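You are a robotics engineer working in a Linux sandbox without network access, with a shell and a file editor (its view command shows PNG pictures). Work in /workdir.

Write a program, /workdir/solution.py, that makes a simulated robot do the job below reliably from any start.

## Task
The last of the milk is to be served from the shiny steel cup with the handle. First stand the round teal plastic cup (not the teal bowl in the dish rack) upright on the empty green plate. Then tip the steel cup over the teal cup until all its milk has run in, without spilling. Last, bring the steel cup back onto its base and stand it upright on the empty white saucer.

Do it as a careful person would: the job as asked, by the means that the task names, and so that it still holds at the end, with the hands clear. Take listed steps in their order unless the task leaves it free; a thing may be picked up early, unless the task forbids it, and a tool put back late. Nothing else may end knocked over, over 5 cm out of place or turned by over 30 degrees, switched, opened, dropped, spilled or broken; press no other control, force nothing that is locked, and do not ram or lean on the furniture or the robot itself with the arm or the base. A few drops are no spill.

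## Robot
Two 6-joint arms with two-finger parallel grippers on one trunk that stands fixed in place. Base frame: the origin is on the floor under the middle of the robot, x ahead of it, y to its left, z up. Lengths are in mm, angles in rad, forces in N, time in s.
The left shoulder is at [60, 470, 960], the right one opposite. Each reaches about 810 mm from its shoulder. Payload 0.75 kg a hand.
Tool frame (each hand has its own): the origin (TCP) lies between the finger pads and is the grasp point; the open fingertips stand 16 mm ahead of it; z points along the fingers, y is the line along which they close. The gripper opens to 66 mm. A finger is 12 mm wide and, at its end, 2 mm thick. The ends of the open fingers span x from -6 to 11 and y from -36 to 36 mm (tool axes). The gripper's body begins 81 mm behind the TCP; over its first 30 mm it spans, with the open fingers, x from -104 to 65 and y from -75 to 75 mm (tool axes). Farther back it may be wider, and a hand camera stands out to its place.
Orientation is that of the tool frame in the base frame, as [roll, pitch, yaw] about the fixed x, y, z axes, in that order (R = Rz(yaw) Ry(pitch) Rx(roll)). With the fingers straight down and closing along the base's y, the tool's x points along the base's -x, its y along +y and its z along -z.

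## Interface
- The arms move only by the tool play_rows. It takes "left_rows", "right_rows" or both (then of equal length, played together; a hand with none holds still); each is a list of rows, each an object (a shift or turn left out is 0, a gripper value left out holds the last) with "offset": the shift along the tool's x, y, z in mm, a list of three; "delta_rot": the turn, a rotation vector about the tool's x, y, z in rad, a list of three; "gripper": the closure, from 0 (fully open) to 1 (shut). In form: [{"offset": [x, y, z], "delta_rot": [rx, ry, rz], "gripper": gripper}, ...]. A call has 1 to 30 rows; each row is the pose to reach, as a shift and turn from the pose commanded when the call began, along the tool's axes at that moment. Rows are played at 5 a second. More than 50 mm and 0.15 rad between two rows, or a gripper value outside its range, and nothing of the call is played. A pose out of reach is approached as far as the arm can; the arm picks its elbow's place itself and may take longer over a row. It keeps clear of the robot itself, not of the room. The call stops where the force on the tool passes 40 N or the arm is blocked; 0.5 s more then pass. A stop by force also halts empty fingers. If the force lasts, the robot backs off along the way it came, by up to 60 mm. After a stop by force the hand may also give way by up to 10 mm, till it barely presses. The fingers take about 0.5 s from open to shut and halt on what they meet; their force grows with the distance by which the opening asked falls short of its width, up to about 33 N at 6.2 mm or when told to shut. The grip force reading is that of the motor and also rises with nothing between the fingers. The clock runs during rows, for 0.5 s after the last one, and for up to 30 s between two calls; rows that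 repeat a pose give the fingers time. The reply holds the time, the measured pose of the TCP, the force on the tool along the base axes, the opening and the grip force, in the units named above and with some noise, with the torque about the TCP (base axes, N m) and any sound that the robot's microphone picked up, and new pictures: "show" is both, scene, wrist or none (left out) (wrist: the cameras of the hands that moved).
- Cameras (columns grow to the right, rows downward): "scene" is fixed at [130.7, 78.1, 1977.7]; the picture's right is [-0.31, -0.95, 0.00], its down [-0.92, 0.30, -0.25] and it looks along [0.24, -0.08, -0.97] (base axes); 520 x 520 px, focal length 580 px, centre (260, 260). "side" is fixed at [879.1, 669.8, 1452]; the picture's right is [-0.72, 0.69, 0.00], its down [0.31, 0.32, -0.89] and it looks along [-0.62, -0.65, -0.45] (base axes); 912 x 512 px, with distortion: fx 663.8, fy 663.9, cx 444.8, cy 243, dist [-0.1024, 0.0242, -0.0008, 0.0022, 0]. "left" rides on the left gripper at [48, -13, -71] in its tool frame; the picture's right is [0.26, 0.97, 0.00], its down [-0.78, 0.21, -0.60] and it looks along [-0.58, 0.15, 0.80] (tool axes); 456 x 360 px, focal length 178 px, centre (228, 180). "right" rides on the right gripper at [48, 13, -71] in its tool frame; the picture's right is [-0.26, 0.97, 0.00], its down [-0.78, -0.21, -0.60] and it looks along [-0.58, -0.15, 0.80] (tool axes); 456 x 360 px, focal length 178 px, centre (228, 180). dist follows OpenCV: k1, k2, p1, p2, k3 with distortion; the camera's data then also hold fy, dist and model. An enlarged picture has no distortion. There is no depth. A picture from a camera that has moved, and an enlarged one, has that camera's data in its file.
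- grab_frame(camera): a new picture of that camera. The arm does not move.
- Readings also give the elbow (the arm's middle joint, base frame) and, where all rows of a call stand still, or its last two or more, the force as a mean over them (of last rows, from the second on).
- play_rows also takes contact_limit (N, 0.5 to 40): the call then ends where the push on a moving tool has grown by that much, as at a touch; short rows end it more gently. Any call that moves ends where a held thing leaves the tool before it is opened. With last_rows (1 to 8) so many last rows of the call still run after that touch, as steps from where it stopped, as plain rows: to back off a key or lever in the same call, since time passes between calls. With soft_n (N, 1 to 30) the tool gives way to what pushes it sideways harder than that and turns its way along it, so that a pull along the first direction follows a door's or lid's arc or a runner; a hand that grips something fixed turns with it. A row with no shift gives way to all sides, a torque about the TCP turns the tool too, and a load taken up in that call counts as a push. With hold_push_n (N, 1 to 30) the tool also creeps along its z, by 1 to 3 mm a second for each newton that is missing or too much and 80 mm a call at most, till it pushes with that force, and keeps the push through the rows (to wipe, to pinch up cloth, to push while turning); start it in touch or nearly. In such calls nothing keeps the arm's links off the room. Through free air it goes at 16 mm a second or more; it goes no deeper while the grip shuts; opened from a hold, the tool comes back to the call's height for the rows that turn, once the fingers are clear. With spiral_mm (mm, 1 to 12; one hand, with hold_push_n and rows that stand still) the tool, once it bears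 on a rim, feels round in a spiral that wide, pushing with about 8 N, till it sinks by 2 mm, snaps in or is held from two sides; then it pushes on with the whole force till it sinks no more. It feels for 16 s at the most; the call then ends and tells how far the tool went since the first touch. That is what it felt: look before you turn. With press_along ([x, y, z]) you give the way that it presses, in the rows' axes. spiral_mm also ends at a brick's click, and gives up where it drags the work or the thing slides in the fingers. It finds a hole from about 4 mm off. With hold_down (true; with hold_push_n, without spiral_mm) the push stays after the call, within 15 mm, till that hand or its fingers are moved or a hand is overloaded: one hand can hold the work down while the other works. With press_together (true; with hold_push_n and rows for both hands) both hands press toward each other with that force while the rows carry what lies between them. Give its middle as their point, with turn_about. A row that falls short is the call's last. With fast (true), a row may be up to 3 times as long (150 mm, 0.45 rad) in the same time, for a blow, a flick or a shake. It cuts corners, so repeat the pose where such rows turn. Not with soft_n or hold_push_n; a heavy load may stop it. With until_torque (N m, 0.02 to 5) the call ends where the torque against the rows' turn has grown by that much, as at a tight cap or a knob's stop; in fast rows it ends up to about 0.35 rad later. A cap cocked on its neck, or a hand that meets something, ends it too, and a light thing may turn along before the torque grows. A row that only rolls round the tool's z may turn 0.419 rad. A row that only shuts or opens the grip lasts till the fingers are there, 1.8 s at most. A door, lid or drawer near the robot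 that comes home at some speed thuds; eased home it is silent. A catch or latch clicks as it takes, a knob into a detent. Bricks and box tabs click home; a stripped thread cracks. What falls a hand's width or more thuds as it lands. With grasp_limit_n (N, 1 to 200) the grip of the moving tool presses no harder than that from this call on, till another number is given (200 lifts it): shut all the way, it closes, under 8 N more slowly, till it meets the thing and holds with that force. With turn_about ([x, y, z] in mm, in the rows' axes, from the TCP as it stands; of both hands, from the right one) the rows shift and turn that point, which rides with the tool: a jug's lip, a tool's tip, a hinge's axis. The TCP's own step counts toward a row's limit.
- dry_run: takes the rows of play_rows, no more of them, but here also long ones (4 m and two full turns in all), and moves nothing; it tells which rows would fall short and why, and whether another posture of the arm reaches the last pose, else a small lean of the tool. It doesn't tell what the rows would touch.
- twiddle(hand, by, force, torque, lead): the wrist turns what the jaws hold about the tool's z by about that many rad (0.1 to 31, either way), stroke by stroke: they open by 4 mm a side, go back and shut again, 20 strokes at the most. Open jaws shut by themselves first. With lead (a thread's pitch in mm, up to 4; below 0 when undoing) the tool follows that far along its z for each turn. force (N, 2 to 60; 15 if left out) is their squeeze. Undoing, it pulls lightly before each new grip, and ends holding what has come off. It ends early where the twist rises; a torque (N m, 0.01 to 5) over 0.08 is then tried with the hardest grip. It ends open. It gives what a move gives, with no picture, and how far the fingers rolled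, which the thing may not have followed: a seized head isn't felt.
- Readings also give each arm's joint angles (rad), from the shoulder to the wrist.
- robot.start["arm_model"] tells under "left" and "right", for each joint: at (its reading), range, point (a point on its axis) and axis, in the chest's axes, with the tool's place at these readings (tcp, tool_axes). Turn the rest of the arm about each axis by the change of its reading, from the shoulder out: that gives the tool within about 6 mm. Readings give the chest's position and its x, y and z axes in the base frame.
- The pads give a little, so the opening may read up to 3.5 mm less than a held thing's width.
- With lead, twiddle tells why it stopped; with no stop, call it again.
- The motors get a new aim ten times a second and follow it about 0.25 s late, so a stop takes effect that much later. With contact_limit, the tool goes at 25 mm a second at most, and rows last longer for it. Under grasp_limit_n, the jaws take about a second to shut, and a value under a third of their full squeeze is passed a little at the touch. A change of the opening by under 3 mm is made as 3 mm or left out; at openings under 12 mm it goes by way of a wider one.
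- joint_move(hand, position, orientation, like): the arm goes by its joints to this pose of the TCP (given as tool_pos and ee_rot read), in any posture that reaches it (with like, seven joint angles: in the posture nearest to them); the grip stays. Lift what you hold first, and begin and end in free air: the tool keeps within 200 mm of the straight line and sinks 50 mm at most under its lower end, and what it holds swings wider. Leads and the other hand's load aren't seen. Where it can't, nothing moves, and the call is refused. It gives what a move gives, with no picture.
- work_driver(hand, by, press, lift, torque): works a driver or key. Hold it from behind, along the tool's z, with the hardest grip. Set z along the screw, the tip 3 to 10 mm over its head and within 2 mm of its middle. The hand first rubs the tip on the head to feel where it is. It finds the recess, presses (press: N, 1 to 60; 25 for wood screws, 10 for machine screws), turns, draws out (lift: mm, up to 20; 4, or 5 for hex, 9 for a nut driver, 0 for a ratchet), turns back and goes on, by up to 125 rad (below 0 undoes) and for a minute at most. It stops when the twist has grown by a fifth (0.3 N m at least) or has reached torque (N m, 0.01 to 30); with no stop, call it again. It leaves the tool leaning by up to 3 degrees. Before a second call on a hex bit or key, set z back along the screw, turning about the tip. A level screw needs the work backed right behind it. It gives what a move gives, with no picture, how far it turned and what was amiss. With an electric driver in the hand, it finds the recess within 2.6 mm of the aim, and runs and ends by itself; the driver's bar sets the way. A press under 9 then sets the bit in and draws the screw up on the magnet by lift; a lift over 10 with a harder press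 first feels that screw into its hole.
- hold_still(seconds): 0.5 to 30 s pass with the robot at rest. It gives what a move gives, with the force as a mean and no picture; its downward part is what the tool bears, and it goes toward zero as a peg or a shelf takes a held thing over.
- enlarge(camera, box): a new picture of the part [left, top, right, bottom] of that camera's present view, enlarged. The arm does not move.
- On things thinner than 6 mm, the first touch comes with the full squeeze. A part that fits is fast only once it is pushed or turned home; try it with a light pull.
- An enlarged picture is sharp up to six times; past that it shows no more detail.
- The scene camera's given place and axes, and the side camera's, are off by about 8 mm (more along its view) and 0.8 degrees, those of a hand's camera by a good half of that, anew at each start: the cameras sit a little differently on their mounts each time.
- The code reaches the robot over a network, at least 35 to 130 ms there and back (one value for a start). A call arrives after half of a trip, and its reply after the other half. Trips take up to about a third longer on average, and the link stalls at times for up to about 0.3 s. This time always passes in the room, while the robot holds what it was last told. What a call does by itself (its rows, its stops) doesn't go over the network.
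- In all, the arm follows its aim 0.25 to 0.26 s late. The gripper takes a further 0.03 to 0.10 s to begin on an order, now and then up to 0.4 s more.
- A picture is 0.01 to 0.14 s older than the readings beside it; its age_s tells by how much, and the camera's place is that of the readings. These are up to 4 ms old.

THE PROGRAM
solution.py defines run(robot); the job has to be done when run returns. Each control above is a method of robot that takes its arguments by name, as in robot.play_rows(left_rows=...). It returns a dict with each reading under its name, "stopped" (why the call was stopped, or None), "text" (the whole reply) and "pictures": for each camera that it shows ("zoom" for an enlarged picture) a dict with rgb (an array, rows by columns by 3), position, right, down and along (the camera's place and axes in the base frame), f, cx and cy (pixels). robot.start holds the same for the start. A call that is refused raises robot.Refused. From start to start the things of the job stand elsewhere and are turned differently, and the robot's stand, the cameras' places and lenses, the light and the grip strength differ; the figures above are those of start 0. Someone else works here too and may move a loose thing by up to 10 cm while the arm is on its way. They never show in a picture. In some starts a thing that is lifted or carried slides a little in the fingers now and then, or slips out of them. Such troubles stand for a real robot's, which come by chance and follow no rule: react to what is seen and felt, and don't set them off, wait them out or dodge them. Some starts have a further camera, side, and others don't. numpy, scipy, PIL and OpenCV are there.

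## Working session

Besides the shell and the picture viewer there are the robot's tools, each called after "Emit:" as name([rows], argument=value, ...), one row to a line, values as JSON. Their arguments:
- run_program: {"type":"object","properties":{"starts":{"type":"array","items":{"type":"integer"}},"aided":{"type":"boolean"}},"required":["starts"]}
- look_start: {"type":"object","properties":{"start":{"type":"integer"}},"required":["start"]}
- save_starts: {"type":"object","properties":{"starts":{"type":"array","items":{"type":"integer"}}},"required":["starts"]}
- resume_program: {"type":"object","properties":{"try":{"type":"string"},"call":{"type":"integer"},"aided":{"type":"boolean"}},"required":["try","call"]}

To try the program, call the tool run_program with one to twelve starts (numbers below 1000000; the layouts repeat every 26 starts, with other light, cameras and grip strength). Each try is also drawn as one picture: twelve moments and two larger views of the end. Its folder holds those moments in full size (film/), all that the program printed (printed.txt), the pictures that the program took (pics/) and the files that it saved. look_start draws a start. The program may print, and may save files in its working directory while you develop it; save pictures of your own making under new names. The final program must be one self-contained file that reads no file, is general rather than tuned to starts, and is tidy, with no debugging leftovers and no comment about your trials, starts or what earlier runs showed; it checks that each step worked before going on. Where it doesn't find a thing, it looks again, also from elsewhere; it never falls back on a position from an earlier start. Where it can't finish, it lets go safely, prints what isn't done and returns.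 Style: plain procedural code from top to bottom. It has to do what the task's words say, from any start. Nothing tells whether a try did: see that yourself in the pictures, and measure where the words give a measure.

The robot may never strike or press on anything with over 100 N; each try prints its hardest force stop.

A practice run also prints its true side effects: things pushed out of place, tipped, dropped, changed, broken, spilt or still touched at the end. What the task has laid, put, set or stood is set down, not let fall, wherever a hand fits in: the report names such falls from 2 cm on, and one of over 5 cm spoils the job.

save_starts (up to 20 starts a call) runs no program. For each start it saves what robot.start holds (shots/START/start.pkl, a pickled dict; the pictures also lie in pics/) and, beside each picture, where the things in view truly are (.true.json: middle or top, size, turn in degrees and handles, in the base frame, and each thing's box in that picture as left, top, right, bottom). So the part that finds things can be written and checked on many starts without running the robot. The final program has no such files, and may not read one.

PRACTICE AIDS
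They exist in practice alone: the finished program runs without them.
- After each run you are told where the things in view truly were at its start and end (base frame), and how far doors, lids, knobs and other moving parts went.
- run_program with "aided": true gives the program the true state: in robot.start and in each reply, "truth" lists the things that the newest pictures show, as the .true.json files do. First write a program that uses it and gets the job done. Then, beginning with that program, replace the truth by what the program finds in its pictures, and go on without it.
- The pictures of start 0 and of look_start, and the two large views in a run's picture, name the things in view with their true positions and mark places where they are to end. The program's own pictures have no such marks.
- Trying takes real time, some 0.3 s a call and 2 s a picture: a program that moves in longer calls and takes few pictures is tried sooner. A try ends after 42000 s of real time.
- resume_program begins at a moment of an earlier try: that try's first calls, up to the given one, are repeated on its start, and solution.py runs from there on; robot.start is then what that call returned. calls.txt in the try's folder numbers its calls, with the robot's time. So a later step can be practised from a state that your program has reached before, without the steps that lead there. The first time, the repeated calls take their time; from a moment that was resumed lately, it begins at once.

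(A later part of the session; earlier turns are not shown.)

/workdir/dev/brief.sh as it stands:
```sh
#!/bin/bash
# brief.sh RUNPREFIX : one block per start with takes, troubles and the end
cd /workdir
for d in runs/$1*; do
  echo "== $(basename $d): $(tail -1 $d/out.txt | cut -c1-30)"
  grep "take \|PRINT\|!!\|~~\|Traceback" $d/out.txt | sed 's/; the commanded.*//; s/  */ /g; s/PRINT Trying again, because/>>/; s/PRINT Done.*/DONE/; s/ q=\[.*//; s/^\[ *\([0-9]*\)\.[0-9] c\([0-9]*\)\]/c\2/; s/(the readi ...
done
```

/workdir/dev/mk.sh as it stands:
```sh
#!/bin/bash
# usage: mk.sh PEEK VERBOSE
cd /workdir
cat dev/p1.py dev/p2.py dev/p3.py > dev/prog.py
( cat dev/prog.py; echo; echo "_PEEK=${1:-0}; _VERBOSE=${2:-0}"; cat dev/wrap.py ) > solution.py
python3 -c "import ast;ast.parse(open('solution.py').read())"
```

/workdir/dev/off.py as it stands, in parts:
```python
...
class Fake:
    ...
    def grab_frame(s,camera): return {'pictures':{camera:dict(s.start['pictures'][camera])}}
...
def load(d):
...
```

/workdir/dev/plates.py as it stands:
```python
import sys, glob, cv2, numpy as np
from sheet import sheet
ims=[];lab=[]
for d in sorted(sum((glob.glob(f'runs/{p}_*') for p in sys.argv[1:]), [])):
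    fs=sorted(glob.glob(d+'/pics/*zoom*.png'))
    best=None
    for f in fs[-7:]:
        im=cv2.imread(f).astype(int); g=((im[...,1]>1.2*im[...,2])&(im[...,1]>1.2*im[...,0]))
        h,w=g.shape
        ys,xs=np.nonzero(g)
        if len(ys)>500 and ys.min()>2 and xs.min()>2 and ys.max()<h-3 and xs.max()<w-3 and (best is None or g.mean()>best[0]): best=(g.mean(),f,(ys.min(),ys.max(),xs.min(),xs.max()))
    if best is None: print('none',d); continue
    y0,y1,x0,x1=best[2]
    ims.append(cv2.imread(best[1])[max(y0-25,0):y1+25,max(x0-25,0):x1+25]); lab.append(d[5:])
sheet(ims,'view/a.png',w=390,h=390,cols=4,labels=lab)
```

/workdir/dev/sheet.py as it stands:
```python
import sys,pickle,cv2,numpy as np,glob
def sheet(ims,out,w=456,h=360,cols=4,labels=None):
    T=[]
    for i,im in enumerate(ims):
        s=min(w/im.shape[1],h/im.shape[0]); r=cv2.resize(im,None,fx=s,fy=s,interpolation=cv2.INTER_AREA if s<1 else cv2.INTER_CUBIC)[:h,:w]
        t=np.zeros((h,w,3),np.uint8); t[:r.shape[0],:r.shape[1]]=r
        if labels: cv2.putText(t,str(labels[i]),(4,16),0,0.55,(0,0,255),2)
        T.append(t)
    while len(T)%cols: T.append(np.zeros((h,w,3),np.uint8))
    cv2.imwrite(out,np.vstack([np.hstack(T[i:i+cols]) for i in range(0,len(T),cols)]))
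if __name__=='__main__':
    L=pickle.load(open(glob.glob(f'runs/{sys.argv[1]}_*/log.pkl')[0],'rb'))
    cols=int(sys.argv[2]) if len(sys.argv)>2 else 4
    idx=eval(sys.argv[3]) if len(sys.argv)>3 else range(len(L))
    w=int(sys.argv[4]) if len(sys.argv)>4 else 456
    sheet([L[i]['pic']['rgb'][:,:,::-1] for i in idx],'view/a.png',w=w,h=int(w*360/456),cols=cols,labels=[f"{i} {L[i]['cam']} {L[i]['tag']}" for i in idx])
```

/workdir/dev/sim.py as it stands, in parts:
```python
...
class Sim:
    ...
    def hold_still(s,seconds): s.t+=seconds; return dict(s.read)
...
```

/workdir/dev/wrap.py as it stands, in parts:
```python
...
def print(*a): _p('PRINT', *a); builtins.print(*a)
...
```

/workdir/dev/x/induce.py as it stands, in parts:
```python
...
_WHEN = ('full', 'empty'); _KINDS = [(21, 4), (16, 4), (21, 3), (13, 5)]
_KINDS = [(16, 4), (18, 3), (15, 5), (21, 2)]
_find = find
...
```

```bash
cd /workdir && sed -n 96,112p runs/077_start52020/calls.txt | cut -c1-330; ls runs/077_start52020; for s in 62 66 128 155 1043; do echo "=== $s"; grep "take \|CR \|peek carried\|peek arrived\|PRINT\|!!\|~~" runs/077_start$s/out.txt | sed -n '/take .* pot/,$p' | cut -c1-170; done
```

```text
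96 144.2 s play_rows
97 144.9 s play_rows
98 145.7 s play_rows
99 146.5 s play_rows
100 146.6 s enlarge
101 147.8 s play_rows
102 150.7 s play_rows
103 151.8 s play_rows
104 153.0 s play_rows
105 157.8 s play_rows
106 157.9 s enlarge
107 158.4 s enlarge
108 158.8 s enlarge
109 159.3 s enlarge
110 164.8 s play_rows
111 164.9 s enlarge
112 170.9 s play_rows
calls.txt
film
film.png
log.pkl
out.txt
pics
printed.txt
solution.py
=== 62
[ 111.6 c87] take left pot side=-1 q=[-36.2  33.1  68.3 -42.3  72.9   7.6]
[ 162.5 c128] take right pot side=1 q=[ 37.2  37.9  76.2  79.7  64.3 -28.1]
[ 183.0 c140]   -> CR 6:1 13:3 19:5 26:7 32:9 38:9 45:10 51:10 57:10 64:10 70:10 76:9 82:7 87:9 93:10 99:10
[ 205.1 c153]   #52 peek carried true [ 328. -208.] foot 982.0 yaw -157 tilt 32 | held [ 351.  -165.4 1034.5] yaw -149 lean [ 37.3 -11.5]
[ 213.8 c156]   #53 peek arrived true [ 340.6 -219. ] foot 991.0 yaw -150 tilt 13 | held [ 340.6 -207.7  997. ] yaw -149 lean [-0.2 -0.3]
[ 258.6 c185] PRINT Trying again, because the right arm does not reach the white saucer
[ 259.5 c186]   -> CR 113:1 119:4 122:5 122:5 122:5 122:7 122:7 122:9
[ 268.6 c190]   #68 peek carried true [458.  88.] foot 1005.0 yaw 171 tilt 36 | held [ 498.8   91.6 1051.2] yaw 166 lean [ 15.8 -29.4]
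[ 273.9 c192]   #69 peek arrived true [462.   81.7] foot 961.0 yaw 176 tilt 6 | held [467.   76.3 963.1] yaw 166 lean [ 0.3 -0.8]
[ 308.9 c231] take left pot side=-1 q=[-31.1  20.  107.8 -94.5  52.5  41.1]
[ 334.7 c252]   -> CR 3:0 9:2 16:4 22:7 28:9 34:10 41:10 47:10 48:10 50:10 51:10 52:10
[ 349.7 c261]   #84 peek carried true [300. 214.] foot 939.0 yaw 145 tilt 27 | held [330.7 182.2 993.4] yaw 159 lean [-34.7 -17.8]
[ 358.5 c264]   #85 peek arrived true [311.6 221.4] foot 933.0 yaw 144 tilt 14 | held [316.  219.  953.3] yaw 159 lean [ 0.1 -0.4]
[ 391.8 c299] PRINT Done: the milk is in the teal cup on the green plate, and the steel cup stands on the saucer.
=== 66
[ 114.4 c84] take left pot side=1 q=[-40.1  26.   97.5 128.3  21.6 -53.6]
[ 144.8 c102]   -> CR 6:1 13:3 19:5 26:8 32:10 38:10 45:10 51:10 57:10 64:10 70:10 76:10 82:10 87:10 93:10 99:10
[ 167.5 c115]   #38 peek carried true [367.  29.] foot 988.0 yaw 69 tilt 28 | held [ 373.9  -14.  1042.4] yaw 62 lean [-37.   -9.9]
[ 176.0 c118]   #39 peek arrived true [353.4  25.9] foot 985.0 yaw 72 tilt 14 | held [363.1  22.8 999.5] yaw 62 lean [-0.2 -0.1]
[ 223.6 c148]   -> CR 117:1 106:3 95:6 84:8 74:9 63:7 52:5
[ 229.9 c151]   #54 peek carried true [346.  323.8] foot 935.0 yaw 153 tilt 17 | held [366.8 330.5 967.5] yaw 151 lean [  4.7 -18.6]
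[ 236.9 c154]   #55 peek arrived true [335.2 324.1] foot 947.0 yaw 154 tilt 4 | held [343.2 328.7 953.9] yaw 151 lean [-0.1  0.1]
[ 274.7 c189] PRINT Done: the milk is in the teal cup on the green plate, and the steel cup stands on the saucer.
=== 128
[  85.0 c66] take left pot side=1 q=[-15.7  41.6  53.1 -38.   66.1 148.6]
[ 143.8 c109] take left pot side=1 q=[-32.1  18.9 109.6 130.3  27.1 -60.7]
[ 170.7 c127]   -> CR 6:1 13:3 19:5 25:7 31:8 38:9 44:9 50:10 56:10 62:10 68:10 75:10 81:10 87:10 93:10 99:10
[ 190.8 c138]   #45 peek carried true [396. -26.] foot 981.0 yaw 64 tilt 32 | held [ 418.1  -60.7 1039.3] yaw 70 lean [-35.6 -14.7]
[ 199.8 c142]   #46 peek arrived true [383.8 -29.9] foot 995.0 yaw 70 tilt 9 | held [401.9 -26.2 999.8] yaw 70 lean [0.3 0.2]
[ 245.5 c172]   -> CR 107:1 96:3 85:5 74:8 63:7 52:6
[ 250.8 c175]   #61 peek carried true [304. 224.] foot 937.0 yaw 125 tilt 21 | held [344.2 220.6 974.9] yaw 132 lean [ -2.9 -23.7]
[ 257.8 c178]   #62 peek arrived true [304.1 209.8] foot 950.0 yaw 128 tilt 4 | held [316.9 222.4 953.6] yaw 131 lean [-0.3  0.2]
[ 292.8 c210] PRINT Done: the milk is in the teal cup on the green plate, and the steel cup stands on the saucer.
=== 155
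[ 106.3 c86] take right pot side=-1 q=[  38.8   45.2   52.8   30.4   32.9 -122.1]
[ 162.8 c122] take right pot side=-1 q=[  51.3   33.4   84.4 -102.    28.2   36.2]
[ 187.1 c138]   -> CR 6:1 13:3 19:5 25:6 31:7 38:9 44:10 50:10 56:10 62:10 68:9 75:9 81:10 87:10 93:10 99:10
[ 209.8 c150]   #51 peek carried true [ 350. -282.] foot 978.0 yaw -124 tilt 32 | held [ 398.4 -275.6 1034.9] yaw -133 lean [  3.4 -38.3]
[ 218.7 c153]   #52 peek arrived true [ 344.6 -266.2] foot 992.0 yaw -130 tilt 10 | held [ 358.7 -277.6  997.7] yaw -133 lean [0.1 0.3]
[ 267.1 c183] PRINT Trying again, because the right arm does not reach the white saucer
[ 268.1 c184]   -> CR 107:2 92:4 77:7 62:9 47:7 32:5
[ 276.1 c187]   #67 peek carried true [436.3  -1.3] foot 916.0 yaw -125 tilt 18 | held [461.7  -8.5 947.5] yaw -129 lean [  2.8 -19. ]
[ 280.1 c190]   #68 peek arrived true [426.3  -3.3] foot 926.0 yaw -125 tilt 3 | held [439.7 -12.8 931.6] yaw -129 lean [-0.1  0.2]
[ 314.3 c223] take left pot side=-1 q=[ -64.    34.    66.6   30.1   47.5 -128.5]
[ 361.4 c259] take left pot side=-1 q=[ -53.3   23.1  102.6 -132.7   22.8   58.3]
[ 388.6 c276]   -> CR 3:0 9:2 16:4 22:7 28:7 34:7 41:9 47:9 48:10 50:10 51:10 52:10
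[ 404.5 c285]   #93 peek carried true [360. 207.] foot 943.0 yaw 156 tilt 30 | held [382.6 164.9 989.3] yaw 165 lean [-32.4 -20.5]
[ 413.2 c288]   #94 peek arrived true [364.9 209.5] foot 943.0 yaw 152 tilt 11 | held [361.9 199.3 947.7] yaw 165 lean [0.1 0.1]
[ 448.9 c323] PRINT Done: the milk is in the teal cup on the green plate, and the steel cup stands on the saucer.
=== 1043
[  93.4 c74] take right pot side=1 q=[ 34.5  34.5  65.7 -12.2  39.7  98.6]
[ 148.2 c116] take right pot side=1 q=[ 22.5  27.4  95.2 113.6  27.2 -47.6]
[ 173.8 c131]   -> CR 3:0 10:2 16:4 22:4 29:5 35:5 41:6 48:6 54:7 61:7 67:8 72:7 78:8 83:6 88:7 94:9 99:10
[ 196.4 c144]   #48 peek carried true [ 354. -359.] foot 986.0 yaw -178 tilt 37 | held [ 367.8 -306.9 1026.8] yaw -161 lean [ 33.8 -19.1]
[ 204.9 c147]   #49 peek arrived true [ 360.5 -360. ] foot 999.0 yaw -167 tilt 8 | held [ 348.7 -344.9  987.7] yaw -162 lean [-0.1 -0. ]
[ 250.5 c176]   -> CR 97:2 91:4 84:4 78:5 71:5 65:6 58:7 52:5
[ 257.9 c179]   #64 peek carried true [451.9  40.8] foot 933.0 yaw 173 tilt 19 | held [439.2  72.4 955.9] yaw -179 lean [ 13. -14.]
[ 265.4 c183]   #65 peek arrived true [434.   41.7] foot 945.0 yaw 176 tilt 3 | held [418.5  58.  941.9] yaw -178 lean [-0.2  0.1]
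[ 300.1 c220] PRINT Done: the milk is in the teal cup on the green plate, and the steel cup stands on the saucer.
```

```bash
cd /workdir && export OMP_NUM_THREADS=1 PYTHONPATH=$PYTHONPATH:dev && python3 dev/plates.py 077
```

```text
(no output)
```

View /workdir/view/a.png

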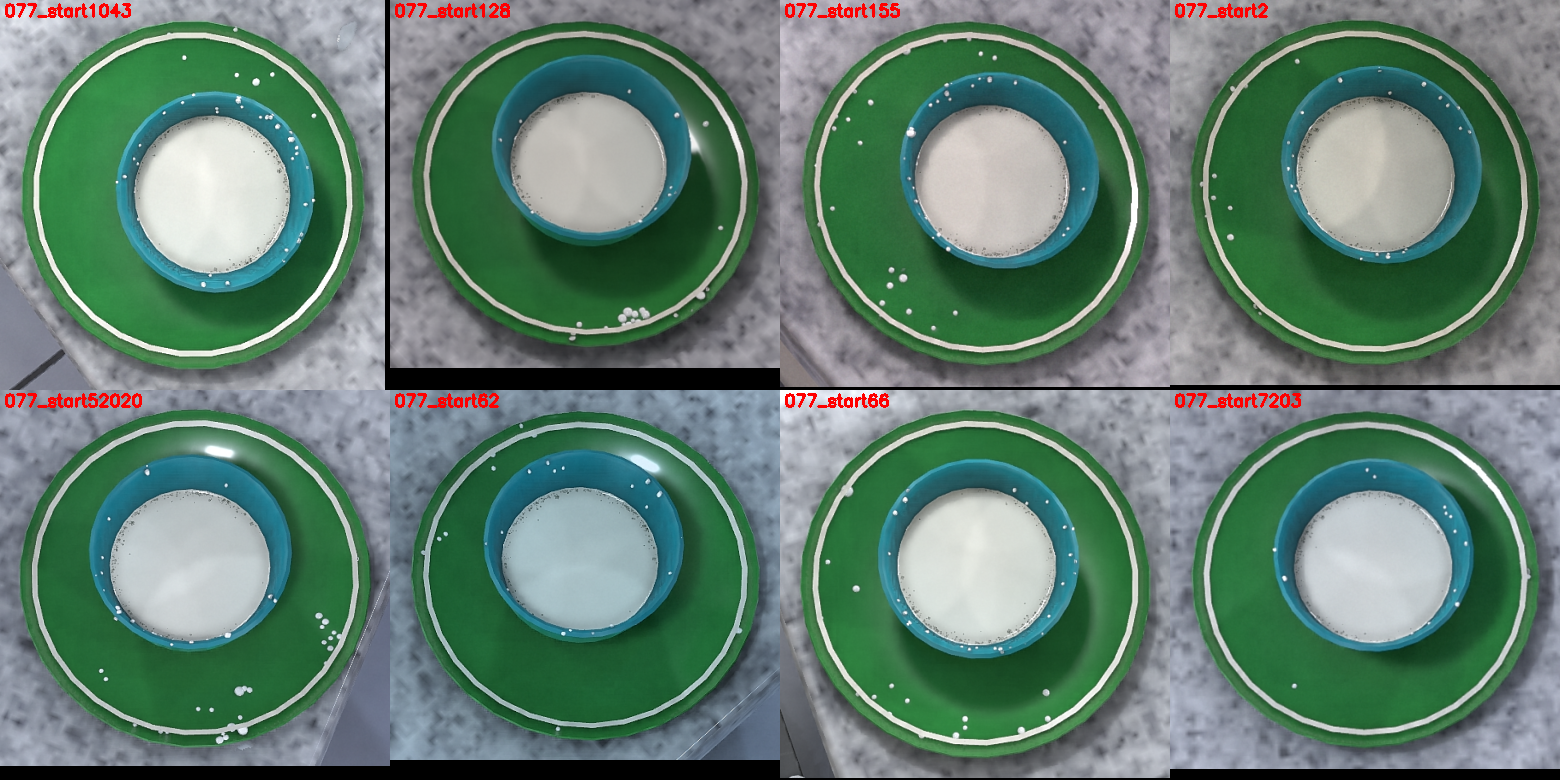

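```bash
cd /workdir && ls runs/077_start52020/film runs/077_start52020/pics | head -100 | tr '\n' ' '; grep -n "#3[3-9]\|#4[0-2]" runs/077_start52020/out.txt | cut -c1-220; cat dev/show.py | head -40
```

```text
runs/077_start52020/film: 00_0s.png 01_15s.png 02_29s.png 03_46s.png 04_66s.png 05_88s.png 06_123s.png 07_151s.png 08_180s.png 09_215s.png 10_274s.png 11_318s.png  runs/077_start52020/pics: 000_left.json 000_left.png 000_right.json 000_right.png 000_scene.json 000_scene.png 000_side.json 000_side.png 002_zoom.json 002_zoom.png 005_zoom.json 005_zoom.png 007_zoom.json 007_zoom.png 009_zoom.json 009_zoom.png 010_scene.json 010_scene.png 011_zoom.json 011_zoom.png 014_zoom.json 014_zoom.png 016_zoom.json 016_zoom.png 017_scene.json 017_scene.png 018_zoom.json 018_zoom.png 019_scene.json 019_scene.png 020_zoom.json 020_zoom.png 021_scene.json 021_scene.png 022_zoom.json 022_zoom.png 025_zoom.json 025_zoom.png 027_zoom.json 027_zoom.png 031_zoom.json 031_zoom.png 036_zoom.json 036_zoom.png 037_zoom.json 037_zoom.png 047_zoom.json 047_zoom.png 051_zoom.json 051_zoom.png 052_zoom.json 052_zoom.png 053_zoom.json 053_zoom.png 055_zoom.json 055_zoom.png 056_zoom.json 056_zoom.png 065_zoom.json 065_zoom.png 070_zoom.json 070_zoom.png 071_zoom.json 071_zoom.png 075_zoom.json 075_zoom.png 076_zoom.json 076_zoom.png 077_zoom.json 077_zoom.png 079_zoom.json 079_zoom.png 082_zoom.json 082_zoom.png 084_zoom.json 084_zoom.png 087_zoom.json 087_zoom.png 088_zoom.json 088_zoom.png 089_zoom.json 089_zoom.png 090_zoom.json 090_zoom.png 093_zoom.json 65:[ 127.4 c87]   #33 peek taken true [552.2  43.6] foot 900.0 yaw 53 tilt 1 | held [548.5  44.5 900.1] yaw 63 lean [-0. -0.]
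68:[ 140.8 c92]   #35 peek slid true [465.1  81. ] foot 908.0 yaw -71 tilt 4 | held [470.8  86.1 911.2] yaw -56 lean [-0.1 -0.3]
71:[ 146.5 c100]   #36 peek letgo true [466.1  81. ] foot 898.0 yaw -71 tilt 4 | held [471.   85.6 901.4] yaw -55 lean [-0.8  0.2]
79:[ 157.8 c106]   #37 find scene plate 0.99 [ 344.7 -190.5  916.7] yaw 0 lean [ 0.2 -0.1] moved [-1.4  3.6 16.7] true [ 345. -194.] foot 900.0 yaw -105 tilt 0
80:[ 157.8 c107]   #38 find scene saucer 0.95 [327.1 122.6 918.5] yaw 0 lean [ 0.  -0.1] moved [-1.4  0.1 18.5] true [329. 118.] foot 900.0 yaw -151 tilt 0
81:[ 157.8 c108]   #39 find scene cup 0.95 [ 345.1 -187.8  937.4] yaw -10 lean [-1.   0.5] moved [-3.5  9.8 27.4] true [ 348. -193.] foot 909.0 yaw -114 tilt 0
82:[ 157.8 c109]   #40 find scene pot 0.58 [467.5  82.7 905.7] yaw -72 lean [-0.9  0.1] moved [-3.4 -2.9  5.7] true [465.4  79.1] foot 900.0 yaw -72 tilt 0
85:[ 164.8 c111]   #41 closer_look right pot 0.60 [467.3  83.5 897.6] yaw -72 lean [-0.4 -0.1] moved [-0.5  0.8 -2.4] true [465.4  79.1] foot 900.0 yaw -72 tilt 0
86:[ 170.9 c113]   #42 closer_look right pot 0.74 [471.5  77.4 899.1] yaw -74 lean [-2.   0.9] moved [ 4.3 -6.1  1.5] true [465.4  79.1] foot 900.0 yaw -72 tilt 0
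import sys,glob
from off import *
from sheet import sheet
L=load(sys.argv[1])
idx=eval(sys.argv[2]) if len(sys.argv)>2 else range(len(L))
cols=int(sys.argv[3]) if len(sys.argv)>3 else 5
w=int(sys.argv[4]) if len(sys.argv)>4 else 330
plain=len(sys.argv)>5
ims=[];lab=[]
for i in idx:
    if i>=len(L): break
    e=L[i]
    if e['kind'] and not plain: ims.append(overlay(e['pic'],e['kind'],e['T'],guess=e['guess'])); lab.append(f"{i} {e['tag']} {e['cam'][0]} {e['kind']} {e['score']:.2f}")
    else: ims.append(e['pic']['rgb'][:,:,::-1]); lab.append(f"{i} {e['tag']}")
sheet(ims,'view/a.png',w=w,h=int(w*360/456),cols=cols,labels=lab)
```

View /workdir/runs/077_start52020/film.png

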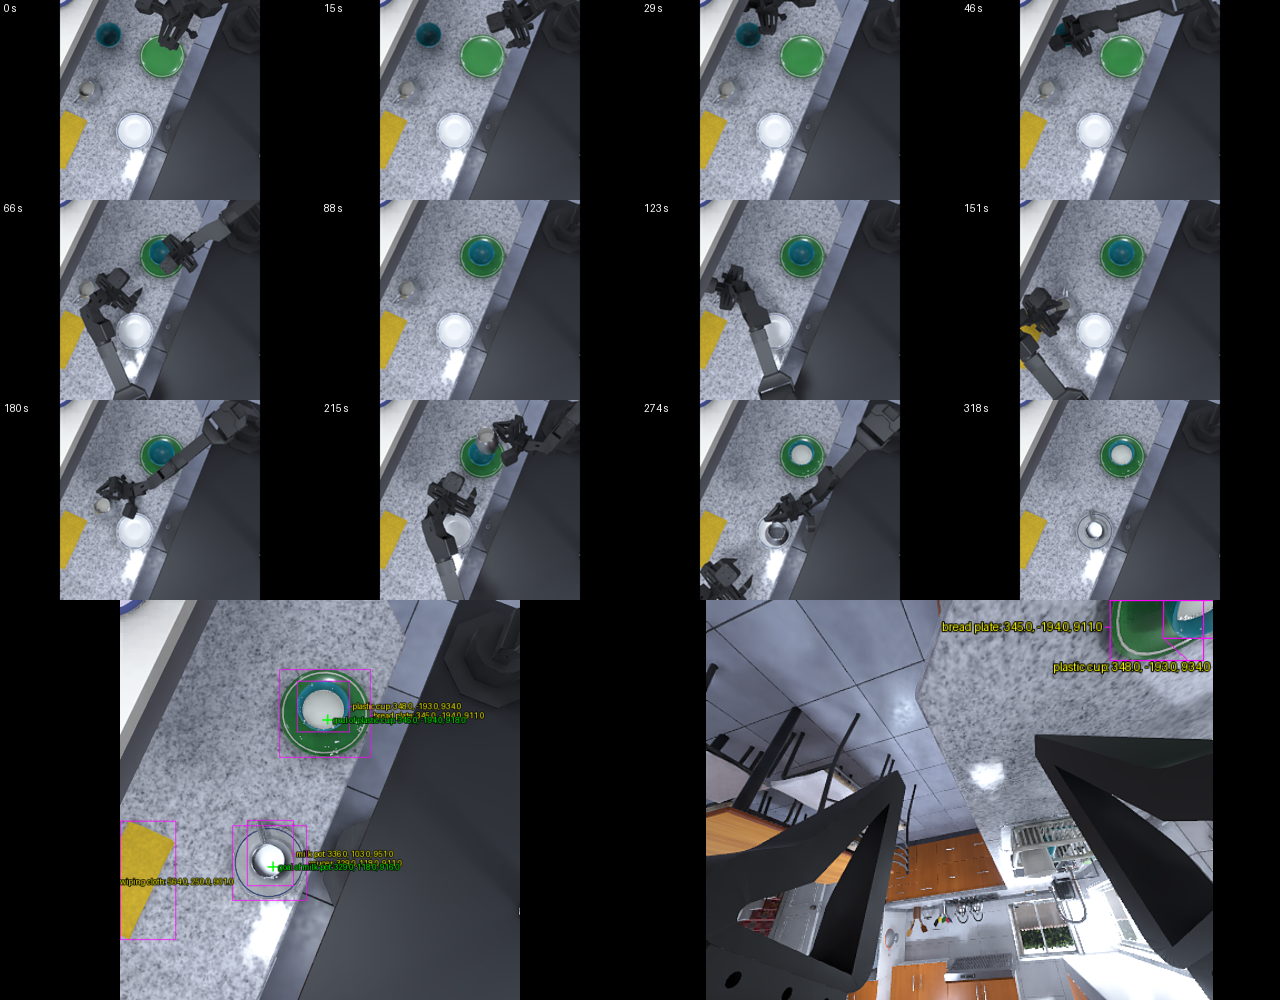

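```bash
cd /workdir && export OMP_NUM_THREADS=1 PYTHONPATH=$PYTHONPATH:dev && python3 - <<'E'
import cv2, numpy as np
from off import *
L=load('077_start52020')
ims=[cv2.resize(cv2.imread('runs/077_start52020/film/07_151s.png'),(600,600))]+[cv2.resize(L[i]['pic']['rgb'][:,:,::-1],(500,600)) for i in (35,36)]
cv2.imwrite('view/a.png',np.hstack(ims))
E
```

```text
(no output)
```

View /workdir/view/a.png

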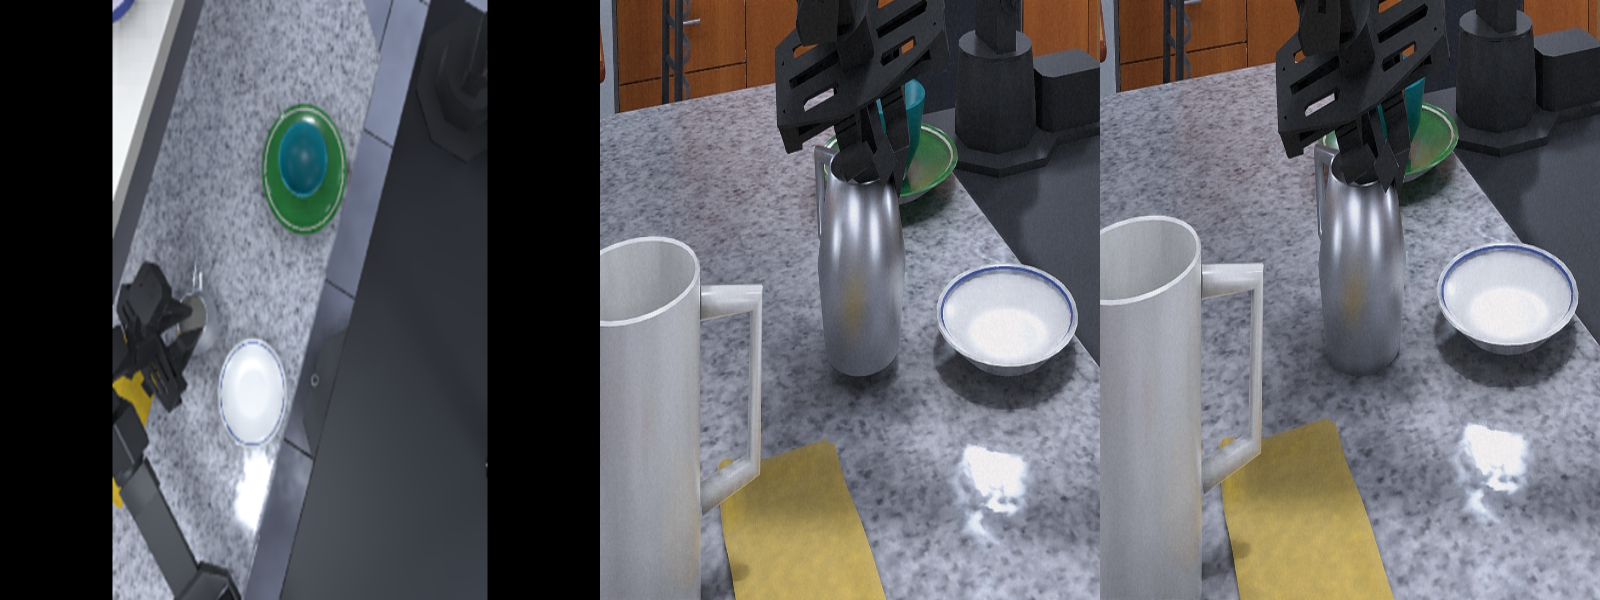

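```bash
cd /workdir && cp solution.py dev/x/sol_cradle_wrapped.py && cat > solution.py <<'E'
import numpy as np, cv2
def run(robot):
    r = robot.start
    for k in ('left_tool_pos','left_ee_rot','left_ft_force','left_moment','left_joint angles','left_elbow','left_opening'): print(k, r[k])
    a = robot.grab_frame(camera='side')['pictures']['side']['rgb']; cv2.imwrite('side_now.png', a[:,:,::-1])
    a = robot.grab_frame(camera='scene')['pictures']['scene']['rgb']; cv2.imwrite('scene_now.png', a[:,:,::-1])
    for i in range(3):
        r = robot.hold_still(seconds=1)
        print(r['left_tool_pos'], r['left_ft_force'], r['left_joint angles'])
E
```

```text
(no output)
```

Emit:
resume_program(try="077_start52020", call=102)

```text
start 52020: the program ran to its end; ended at 156 s after 5 calls; force stops 0; side effects: none; picture: runs/078_start52020/film.png
truly, at the start (base frame, mm): plastic cup middle [567.0, -185.0, 925.0], turned -131.0 degrees; bread plate middle [345.0, -194.0, 911.0], turned -105.0 degrees; milk pot middle [554.0, 61.0, 942.0], turned -115.0 degrees; saucer middle [329.0, 118.0, 911.0], turned -151.0 degrees; pestle middle [620.0, 580.0, 970.0], turned -90.0 degrees; strawberry middle [625.0, 414.0, 917.0], turned -91.0 degrees; fruit dish middle [640.0, 410.0, 921.0], turned -90.0 degrees
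truly, at the end (base frame, mm): plastic cup middle [348.0, -193.0, 934.0], turned -114.0 degrees; bread plate middle [345.0, -194.0, 911.0], turned -105.0 degrees; milk pot middle [471.0, 62.0, 942.0], turned 108.0 degrees; saucer middle [329.0, 118.0, 911.0], turned -151.0 degrees; wiping cloth middle [564.0, 250.0, 901.0], its own corners [[516.0, 351.0, 901.0], [514.0, 153.0, 901.0], [519.0, 150.0, 903.0], [517.0, 349.0, 904.0]], 53% lying open; milk jug middle [657.0, 240.0, 960.0], turned 0.0 degrees; strawberry middle [625.0, 414.0, 917.0], turned -91.0 degrees; fruit dish middle [640.0, 410.0, 921.0], turned -90.0 degrees; strawberry middle [657.0, 410.0, 920.0], turned -90.0 degrees
truly, parts that move: blender dial turns from 0 (shut) to 120 (open) degrees: 0 at the start, 0 to 0 on the way, 0 at the end
left_tool_pos [443.7, 89.2, 1071.5]
left_ee_rot [-2.927, 0.757, 1.269]
left_ft_force [22.3, -12.4, 4.0]
left_moment [-0.04, 0.09, -0.01]
left_joint angles [0.52, 0.719, 0.0, 0.628, 0.803, 1.792, -1.253]
left_elbow [270.0, 349.9, 1146.9]
left_opening 27.6
[443.5, 89.3, 1072.2] [12.7, -8.1, 0.2] [0.52, 0.717, 0.0, 0.628, 0.803, 1.792, -1.253]
[443.4, 89.4, 1072.7] [12.1, -7.1, -0.8] [0.52, 0.717, 0.0, 0.628, 0.803, 1.792, -1.253]
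[443.5, 89.5, 1073.3] [12.3, -7.2, -0.1] [0.518, 0.716, 0.0, 0.628, 0.803, 1.792, -1.253]
```

```bash
cd /workdir && dev/mk.sh 1 0 && cat dev/x/induce.py >> solution.py && sed -i 's/^_KINDS = \[(16, 4), (18, 3), (15, 5), (21, 2)\]/_KINDS = [(22, 4), (18, 4), (22, 3), (21, 5)]/' solution.py && grep -n "^_KINDS\|_KINDS = " solution.py && python3 -c "import ast;ast.parse(open('solution.py').read())"; bash dev/brief.sh 065 400 | cut -c1-420 | head -30
```

```text
1675:_WHEN = ('full', 'empty'); _KINDS = [(21, 4), (16, 4), (21, 3), (13, 5)]
1676:_KINDS = [(22, 4), (18, 4), (22, 3), (21, 5)]
== 065_start170: [ 205.1 c116] end; pictures 28
c20 right cup 0|c62 left pot 1|c92 !! INDUCED full 21 4 width 5.4 -> 9.1|c93 >> the steel cup has slid in the fingers|c96 >> the left arm does not reach|c98 >> there is no clear way for the steel cup|c99 >> there is no clear way for the steel cup|c100 >> there is no clear way for the steel cup|c101 >> there is no clear way for the steel cup|c102 >> there is no clear way for the steel cup|c103 >> t

== 065_start173: [ 419.1 c232] end; pictures 54
c20 right cup 0|c61 right pot 1|c89 !! INDUCED full 16 4 width 5.4 -> 7.3|c90 >> the steel cup has slid in the fingers|c97 !! RIGHTED -138 tilt 12 believed 14 6.8|c141 !! LETGO -148 tilt 0 -> -148 tilt 0|c146 right pot 1|c204 !! INDUCED empty 21 3 width 5.1 -> 9.2|c209 >> the steel cup is not seen in the hand|c212 >> the right arm does not reach|c215 >> there is no clear way for the steel cup|c216

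== 065_start174: [ 693.3 c509] end; pictures 87
c27 right cup 0|c79 left pot -1|c103 !! INDUCED full 16 4 width 5.3 -> 13.4|c104 >> the steel cup has slid in the fingers|c110 !! RIGHTED 177 tilt 5 believed 8 13.4|c153 !! LETGO 179 tilt 4 -> -180 tilt 0|c167 left pot -1|c220 !! INDUCED empty 21 3 width 5.0 -> 6.2|c226 >> the steel cup is not seen in the hand|c233 !! RIGHTED 142 tilt 15 believed 13 6.2|c268 >> the steel cup still hangs on the fin

== 065_start179: [ 224.8 c119] end; pictures 29
c20 right cup 0|c63 left pot -1|c92 !! INDUCED full 21 4 width 5.6 -> 7.3|c93 >> the steel cup has slid in the fingers|c99 >> the left arm does not reach|c101 >> there is no clear way for the steel cup|c102 >> there is no clear way for the steel cup|c103 >> there is no clear way for the steel cup|c104 >> there is no clear way for the steel cup|c105 >> there is no clear way for the steel cup|c106 >
```

Emit:
run_program(starts=[170,171,172,173,174,175,176,179], aided=true)

```text
start 170: the program ran to its end; ended at 216 s after 172 calls; force stops 0; side effects: milk pot tipped; spilled 8 ml or g; something was spilt; picture: runs/079_start170/film.png
truly, at the start (base frame, mm): plastic cup middle [536.0, -124.0, 925.0], turned 157.0 degrees; bread plate middle [351.0, -10.0, 911.0], turned -84.0 degrees; milk pot middle [546.0, 83.0, 942.0], turned -113.0 degrees; saucer middle [341.0, 324.0, 911.0], turned 177.0 degrees; wiping cloth middle [564.0, 450.0, 901.0], its own corners [[516.0, 551.0, 901.0], [514.0, 353.0, 901.0], [519.0, 350.0, 903.0], [517.0, 549.0, 904.0]], 53% lying open; milk jug middle [657.0, 440.0, 960.0], turned 0.0 degrees; strawberry middle [625.0, 614.0, 917.0], turned -91.0 degrees; fruit dish middle [640.0, 610.0, 921.0], turned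 -90.0 degrees
truly, at the end (base frame, mm): plastic cup middle [353.0, -10.0, 934.0], turned -172.0 degrees; bread plate middle [351.0, -10.0, 911.0], turned -84.0 degrees; milk pot middle [602.0, 136.0, 932.0], turned 176.0 degrees; saucer middle [341.0, 324.0, 911.0], turned 177.0 degrees; wiping cloth middle [564.0, 450.0, 901.0], its own corners [[516.0, 551.0, 901.0], [514.0, 353.0, 901.0], [519.0, 350.0, 903.0], [517.0, 549.0, 904.0]], 53% lying open; milk jug middle [657.0, 440.0, 960.0], turned 0.0 degrees; strawberry middle [625.0, 614.0, 917.0], turned -91.0 degrees; fruit dish middle [640.0, 610.0, 921.0], turned -90.0 degrees
Trying again, because the steel cup is not seen in the hand
CRASH obot))
         ~~~~^^^^^^^^^^^^^^^
  File "solution.py", line 1518, in run
    find(kind)
    ~~~~^^^^^^
  File "solution.py", line 1680, in find
    if t and t['tilt'] > 60 and not state['held']: raise SystemError('pot lies on its side: test over')
                                                   ^^^^^^^^^^^^^^^^^^^^^^^^^^^^^^^^^^^^^^^^^^^^^^^^^^^^
SystemError: pot lies on its side: test over

start 171: the program ran to its end; ended at 460 s after 334 calls; force stops 0; side effects: none; picture: runs/079_start171/film.png
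truly, at the start (base frame, mm): plastic cup middle [615.0, -86.0, 925.0], turned 89.0 degrees; bread plate middle [343.0, -60.0, 911.0], turned -5.0 degrees; milk pot middle [533.0, 119.0, 942.0], turned -3.0 degrees; saucer middle [323.0, 237.0, 911.0], turned -94.0 degrees
truly, at the end (base frame, mm): plastic cup middle [344.0, -57.0, 934.0], turned 118.0 degrees; bread plate middle [343.0, -60.0, 911.0], turned -5.0 degrees; milk pot middle [309.0, 242.0, 951.0], turned -31.0 degrees; saucer middle [323.0, 237.0, 911.0], turned -94.0 degrees; wiping cloth middle [564.0, 350.0, 901.0], its own corners [[516.0, 451.0, 901.0], [514.0, 253.0, 901.0], [519.0, 250.0, 903.0], [517.0, 449.0, 904.0]], 53% lying open; milk jug middle [659.0, 355.0, 960.0], turned -18.0 degrees
truly, parts that move: cutlery unit top drawer slides from 0 (shut) to 576 (open) mm: 0 at the start, 0 to 0 on the way, 0 at the end; blender dial turns from 0 (shut) to 120 (open) degrees: 0 at the start, 0 to 0 on the way, 0 at the end
Trying again, because the steel cup has slid in the fingers
Trying again, because the steel cup is not seen in the hand
Done: the milk is in the teal cup on the green plate, and the steel cup stands on the saucer.

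start 172: the program ran to its end; ended at 1082 s after 967 calls; force stops 0; side effects: milk pot tipped; spilled 17 ml or g; something was spilt; picture: runs/079_start172/film.png
truly, at the start (base frame, mm): plastic cup middle [630.0, -390.0, 925.0], turned -14.0 degrees; bread plate middle [365.0, -331.0, 911.0], turned -134.0 degrees; milk pot middle [624.0, -140.0, 942.0], turned 167.0 degrees; saucer middle [337.0, 54.0, 911.0], turned -50.0 degrees; pestle middle [620.0, 480.0, 970.0], turned -90.0 degrees; dried chilli middle [560.0, 630.0, 906.0], turned -90.0 degrees; dried chilli middle [595.0, 629.0, 904.0], turned -80.0 degrees
truly, at the end (base frame, mm): plastic cup middle [226.0, -219.0, 25.0], turned 138.0 degrees; bread plate middle [364.0, -332.0, 911.0], turned -134.0 degrees; milk pot middle [591.0, -236.0, 955.0], turned 158.0 degrees; saucer middle [337.0, 54.0, 911.0], turned -50.0 degrees; pestle middle [620.0, 480.0, 970.0], turned -90.0 degrees; dried chilli middle [560.0, 630.0, 906.0], turned -90.0 degrees; dried chilli middle [595.0, 629.0, 904.0], turned -80.0 degrees; strawberry middle [625.0, 313.0, 917.0], turned -91.0 degrees
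Trying again, because the steel cup is not seen in the hand
Trying again, because the steel cup still hangs on the finger
Trying again, because the steel cup still hangs on the finger
Trying again, because the steel cup still hangs on the finger
Trying again, because the steel cup still hangs on the finger
Trying again, because the steel cup still hangs on the finger
Trying again, because the steel cup still hangs on the finger
Trying again, because the steel cup still hangs on the finger
Trying again, because the steel cup still hangs on the finger
Trying again, because the steel cup still hangs on the finger
Trying again, because the steel cup still hangs on the finger
Trying again, because the steel cup still hangs on the finger
Trying again, because the steel cup still hangs on the finger
Trying again, because the steel cup still hangs on the finger
CRASH obot))
         ~~~~^^^^^^^^^^^^^^^
  File "solution.py", line 1518, in run
    find(kind)
    ~~~~^^^^^^
  File "solution.py", line 1680, in find
    if t and t['tilt'] > 60 and not state['held']: raise SystemError('pot lies on its side: test over')
                                                   ^^^^^^^^^^^^^^^^^^^^^^^^^^^^^^^^^^^^^^^^^^^^^^^^^^^^
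SystemError: pot lies on its side: test over

start 173: the program ran to its end; ended at 292 s after 205 calls; force stops 0; side effects: milk pot tipped; saucer plate was pushed out of place; picture: runs/079_start173/film.png
truly, at the start (base frame, mm): plastic cup middle [614.0, -181.0, 925.0], turned -131.0 degrees; bread plate middle [346.0, -210.0, 911.0], turned 61.0 degrees; milk pot middle [592.0, -13.0, 942.0], turned -6.0 degrees; saucer middle [320.0, 173.0, 911.0], turned -90.0 degrees; pestle middle [620.0, 580.0, 970.0], turned -90.0 degrees; strawberry middle [625.0, 414.0, 917.0], turned -91.0 degrees; fruit dish middle [640.0, 410.0, 921.0], turned -90.0 degrees; wiping cloth middle [564.0, 250.0, 901.0], its own corners [[516.0, 351.0, 901.0], [514.0, 153.0, 901.0], [519.0, 150.0, 903.0], [517.0, 349.0, 904.0]], 53% lying open
truly, at the end (base frame, mm): plastic cup middle [351.0, -212.0, 934.0], turned -116.0 degrees; bread plate middle [346.0, -210.0, 911.0], turned 61.0 degrees; milk pot middle [486.0, 0.0, 955.0], turned -89.0 degrees; saucer middle [342.0, 165.0, 911.0], turned -138.0 degrees; pestle middle [620.0, 580.0, 970.0], turned -90.0 degrees; strawberry middle [625.0, 414.0, 917.0], turned -91.0 degrees; fruit dish middle [640.0, 410.0, 921.0], turned -90.0 degrees; wiping cloth middle [564.0, 250.0, 901.0], its own corners [[516.0, 351.0, 901.0], [514.0, 153.0, 901.0], [519.0, 150.0, 903.0], [517.0, 349.0, 904.0]], 53% lying open; strawberry middle [657.0, 410.0, 920.0], turned -90.0 degrees
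truly, parts that move: cutlery unit top drawer slides from 0 (shut) to 576 (open) mm: 0 at the start, 0 to 0 on the way, 0 at the end
Trying again, because the steel cup is not seen in the hand
CRASH obot))
         ~~~~^^^^^^^^^^^^^^^
  File "solution.py", line 1518, in run
    find(kind)
    ~~~~^^^^^^
  File "solution.py", line 1680, in find
    if t and t['tilt'] > 60 and not state['held']: raise SystemError('pot lies on its side: test over')
                                                   ^^^^^^^^^^^^^^^^^^^^^^^^^^^^^^^^^^^^^^^^^^^^^^^^^^^^
SystemError: pot lies on its side: test over

start 174: the program ran to its end; ended at 528 s after 414 calls; force stops 1, the hardest at 40 N; side effects: none; picture: runs/079_start174/film.png
truly, at the start (base frame, mm): plastic cup middle [597.0, -234.0, 925.0], turned -13.0 degrees; bread plate middle [371.0, -68.0, 911.0], turned -12.0 degrees; milk pot middle [607.0, 130.0, 942.0], turned 41.0 degrees; saucer middle [368.0, 294.0, 911.0], turned 12.0 degrees; wiping cloth middle [564.0, 350.0, 901.0], its own corners [[516.0, 451.0, 901.0], [514.0, 253.0, 901.0], [519.0, 250.0, 903.0], [517.0, 449.0, 904.0]], 53% lying open; strawberry middle [625.0, 514.0, 917.0], turned -91.0 degrees; fruit dish middle [640.0, 510.0, 921.0], turned -90.0 degrees; strawberry middle [657.0, 510.0, 920.0], turned -90.0 degrees; pestle middle [620.0, 680.0, 970.0], turned -90.0 degrees; milk jug middle [657.0, 340.0, 960.0], turned 0.0 degrees
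truly, at the end (base frame, mm): plastic cup middle [374.0, -72.0, 934.0], turned 14.0 degrees; bread plate middle [371.0, -68.0, 911.0], turned -12.0 degrees; milk pot middle [362.0, 303.0, 951.0], turned -8.0 degrees; saucer middle [377.0, 303.0, 911.0], turned 29.0 degrees; wiping cloth middle [564.0, 350.0, 901.0], its own corners [[516.0, 451.0, 901.0], [514.0, 253.0, 901.0], [519.0, 250.0, 903.0], [517.0, 449.0, 904.0]], 53% lying open; strawberry middle [625.0, 514.0, 917.0], turned -91.0 degrees; fruit dish middle [640.0, 510.0, 921.0], turned -90.0 degrees; strawberry middle [657.0, 510.0, 920.0], turned -90.0 degrees; pestle middle [620.0, 680.0, 970.0], turned -90.0 degrees; milk jug middle [657.0, 340.0, 960.0], turned 0.0 degrees
truly, parts that move: blender dial turns from 0 (shut) to 120 (open) degrees: 0 at the start, 0 to 0 on the way, 0 at the end
Trying again, because the steel cup has slid in the fingers
Trying again, because the steel cup is not seen in the hand
Trying again, because the steel cup still hangs on the finger
Done: the milk is in the teal cup on the green plate, and the steel cup stands on the saucer.

start 175: the program ran to its end; ended at 451 s after 382 calls; force stops 0; side effects: milk pot tipped; spilled 20 ml or g; something was spilt; picture: runs/079_start175/film.png
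truly, at the start (base frame, mm): plastic cup middle [634.0, -245.0, 925.0], turned -63.0 degrees; bread plate middle [347.0, -233.0, 911.0], turned 104.0 degrees; milk pot middle [586.0, 36.0, 942.0], turned 153.0 degrees; saucer middle [382.0, 184.0, 911.0], turned -163.0 degrees; pestle middle [620.0, 580.0, 970.0], turned -90.0 degrees; strawberry middle [625.0, 413.0, 917.0], turned -91.0 degrees; balm tin middle [445.0, -84.0, 1589.0], turned -90.0 degrees; fruit dish middle [640.0, 410.0, 921.0], turned -90.0 degrees
truly, at the end (base frame, mm): plastic cup middle [268.0, -360.0, 925.0], turned -24.0 degrees; bread plate middle [340.0, -256.0, 911.0], turned 90.0 degrees; milk pot middle [491.0, -33.0, 955.0], turned -171.0 degrees; saucer middle [382.0, 184.0, 911.0], turned -163.0 degrees; pestle middle [620.0, 580.0, 970.0], turned -90.0 degrees; strawberry middle [625.0, 413.0, 917.0], turned -91.0 degrees; fruit dish middle [640.0, 410.0, 921.0], turned -90.0 degrees; wiping cloth middle [564.0, 250.0, 901.0], its own corners [[516.0, 351.0, 901.0], [514.0, 152.0, 901.0], [519.0, 150.0, 903.0], [517.0, 349.0, 904.0]], 53% lying open; strawberry middle [657.0, 410.0, 920.0], turned -90.0 degrees
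truly, parts that move: cutlery unit top drawer slides from 0 (shut) to 576 (open) mm: 0 at the start, 0 to 0 on the way, 0 at the end; blender dial turns from 0 (shut) to 120 (open) degrees: 0 at the start, 0 to 0 on the way, 0 at the end
Trying again, because the steel cup is not seen in the hand
Trying again, because the steel cup still hangs on the finger
Trying again, because the steel cup still hangs on the finger
Trying again, because the steel cup still hangs on the finger
Trying again, because the steel cup still hangs on the finger
Trying again, because the right arm was stopped: stopped in row 5 (right hand): the held thing left the tool; the commanded pose is now the measured one
CRASH obot))
         ~~~~^^^^^^^^^^^^^^^
  File "solution.py", line 1518, in run
    find(kind)
    ~~~~^^^^^^
  File "solution.py", line 1680, in find
    if t and t['tilt'] > 60 and not state['held']: raise SystemError('pot lies on its side: test over')
                                                   ^^^^^^^^^^^^^^^^^^^^^^^^^^^^^^^^^^^^^^^^^^^^^^^^^^^^
SystemError: pot lies on its side: test over

start 176: the program ran to its end; ended at 263 s after 200 calls; force stops 2, the hardest at 40 N; side effects: milk pot tipped; spilled 25 ml or g; something was spilt; picture: runs/079_start176/film.png
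truly, at the start (base frame, mm): plastic cup middle [567.0, -185.0, 925.0], turned -131.0 degrees; bread plate middle [345.0, -194.0, 911.0], turned -105.0 degrees; milk pot middle [554.0, 61.0, 942.0], turned -115.0 degrees; saucer middle [329.0, 118.0, 911.0], turned -151.0 degrees; pestle middle [620.0, 580.0, 970.0], turned -90.0 degrees; strawberry middle [625.0, 413.0, 917.0], turned -91.0 degrees; fruit dish middle [640.0, 410.0, 921.0], turned -90.0 degrees
truly, at the end (base frame, mm): plastic cup middle [338.0, -229.0, 934.0], turned -57.0 degrees; bread plate middle [344.0, -196.0, 911.0], turned -104.0 degrees; milk pot middle [435.0, 79.0, 932.0], turned -86.0 degrees; saucer middle [329.0, 118.0, 911.0], turned -151.0 degrees; pestle middle [620.0, 580.0, 970.0], turned -90.0 degrees; strawberry middle [625.0, 413.0, 917.0], turned -91.0 degrees; fruit dish middle [640.0, 410.0, 921.0], turned -90.0 degrees; wiping cloth middle [564.0, 250.0, 901.0], its own corners [[516.0, 351.0, 901.0], [514.0, 152.0, 901.0], [519.0, 150.0, 903.0], [517.0, 349.0, 904.0]], 53% lying open; strawberry middle [657.0, 410.0, 920.0], turned -90.0 degrees
truly, parts that move: blender dial turns from 0 (shut) to 120 (open) degrees: 0 at the start, 0 to 0 on the way, 0 at the end
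Trying again, because the left arm was stopped: stopped in row 2 (left hand): the force on the tool passed its limit at 40 N (the readings are from after the stop); the commanded pose is now the measured one
Trying again, because the left arm was stopped: stopped in row 3 (left hand): the force on the tool passed its limit at 40 N (the readings are from after the stop); the commanded pose is now the measured one
Trying again, because the steel cup is not seen in the hand
CRASH obot))
         ~~~~^^^^^^^^^^^^^^^
  File "solution.py", line 1518, in run
    find(kind)
    ~~~~^^^^^^
  File "solution.py", line 1680, in find
    if t and t['tilt'] > 60 and not state['held']: raise SystemError('pot lies on its side: test over')
                                                   ^^^^^^^^^^^^^^^^^^^^^^^^^^^^^^^^^^^^^^^^^^^^^^^^^^^^
SystemError: pot lies on its side: test over

start 179: the program ran to its end; ended at 219 s after 167 calls; force stops 0; side effects: milk pot tipped; spilled 34 ml or g; something was spilt; picture: runs/079_start179/film.png
truly, at the start (base frame, mm): plastic cup middle [607.0, -231.0, 925.0], turned -178.0 degrees; bread plate middle [398.0, -133.0, 911.0], turned -3.0 degrees; milk pot middle [587.0, 43.0, 942.0], turned -1.0 degrees; saucer middle [356.0, 215.0, 911.0], turned 172.0 degrees
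truly, at the end (base frame, mm): plastic cup middle [424.0, -142.0, 934.0], turned -54.0 degrees; bread plate middle [398.0, -133.0, 911.0], turned -3.0 degrees; milk pot middle [533.0, 20.0, 932.0], turned 109.0 degrees; saucer middle [356.0, 215.0, 911.0], turned 172.0 degrees; wiping cloth middle [614.0, 300.0, 901.0], its own corners [[566.0, 401.0, 901.0], [564.0, 203.0, 901.0], [569.0, 200.0, 903.0], [567.0, 399.0, 904.0]], 53% lying open
Trying again, because the steel cup is not seen in the hand
CRASH obot))
         ~~~~^^^^^^^^^^^^^^^
  File "solution.py", line 1518, in run
    find(kind)
    ~~~~^^^^^^
  File "solution.py", line 1680, in find
    if t and t['tilt'] > 60 and not state['held']: raise SystemError('pot lies on its side: test over')
                                                   ^^^^^^^^^^^^^^^^^^^^^^^^^^^^^^^^^^^^^^^^^^^^^^^^^^^^
SystemError: pot lies on its side: test over
```

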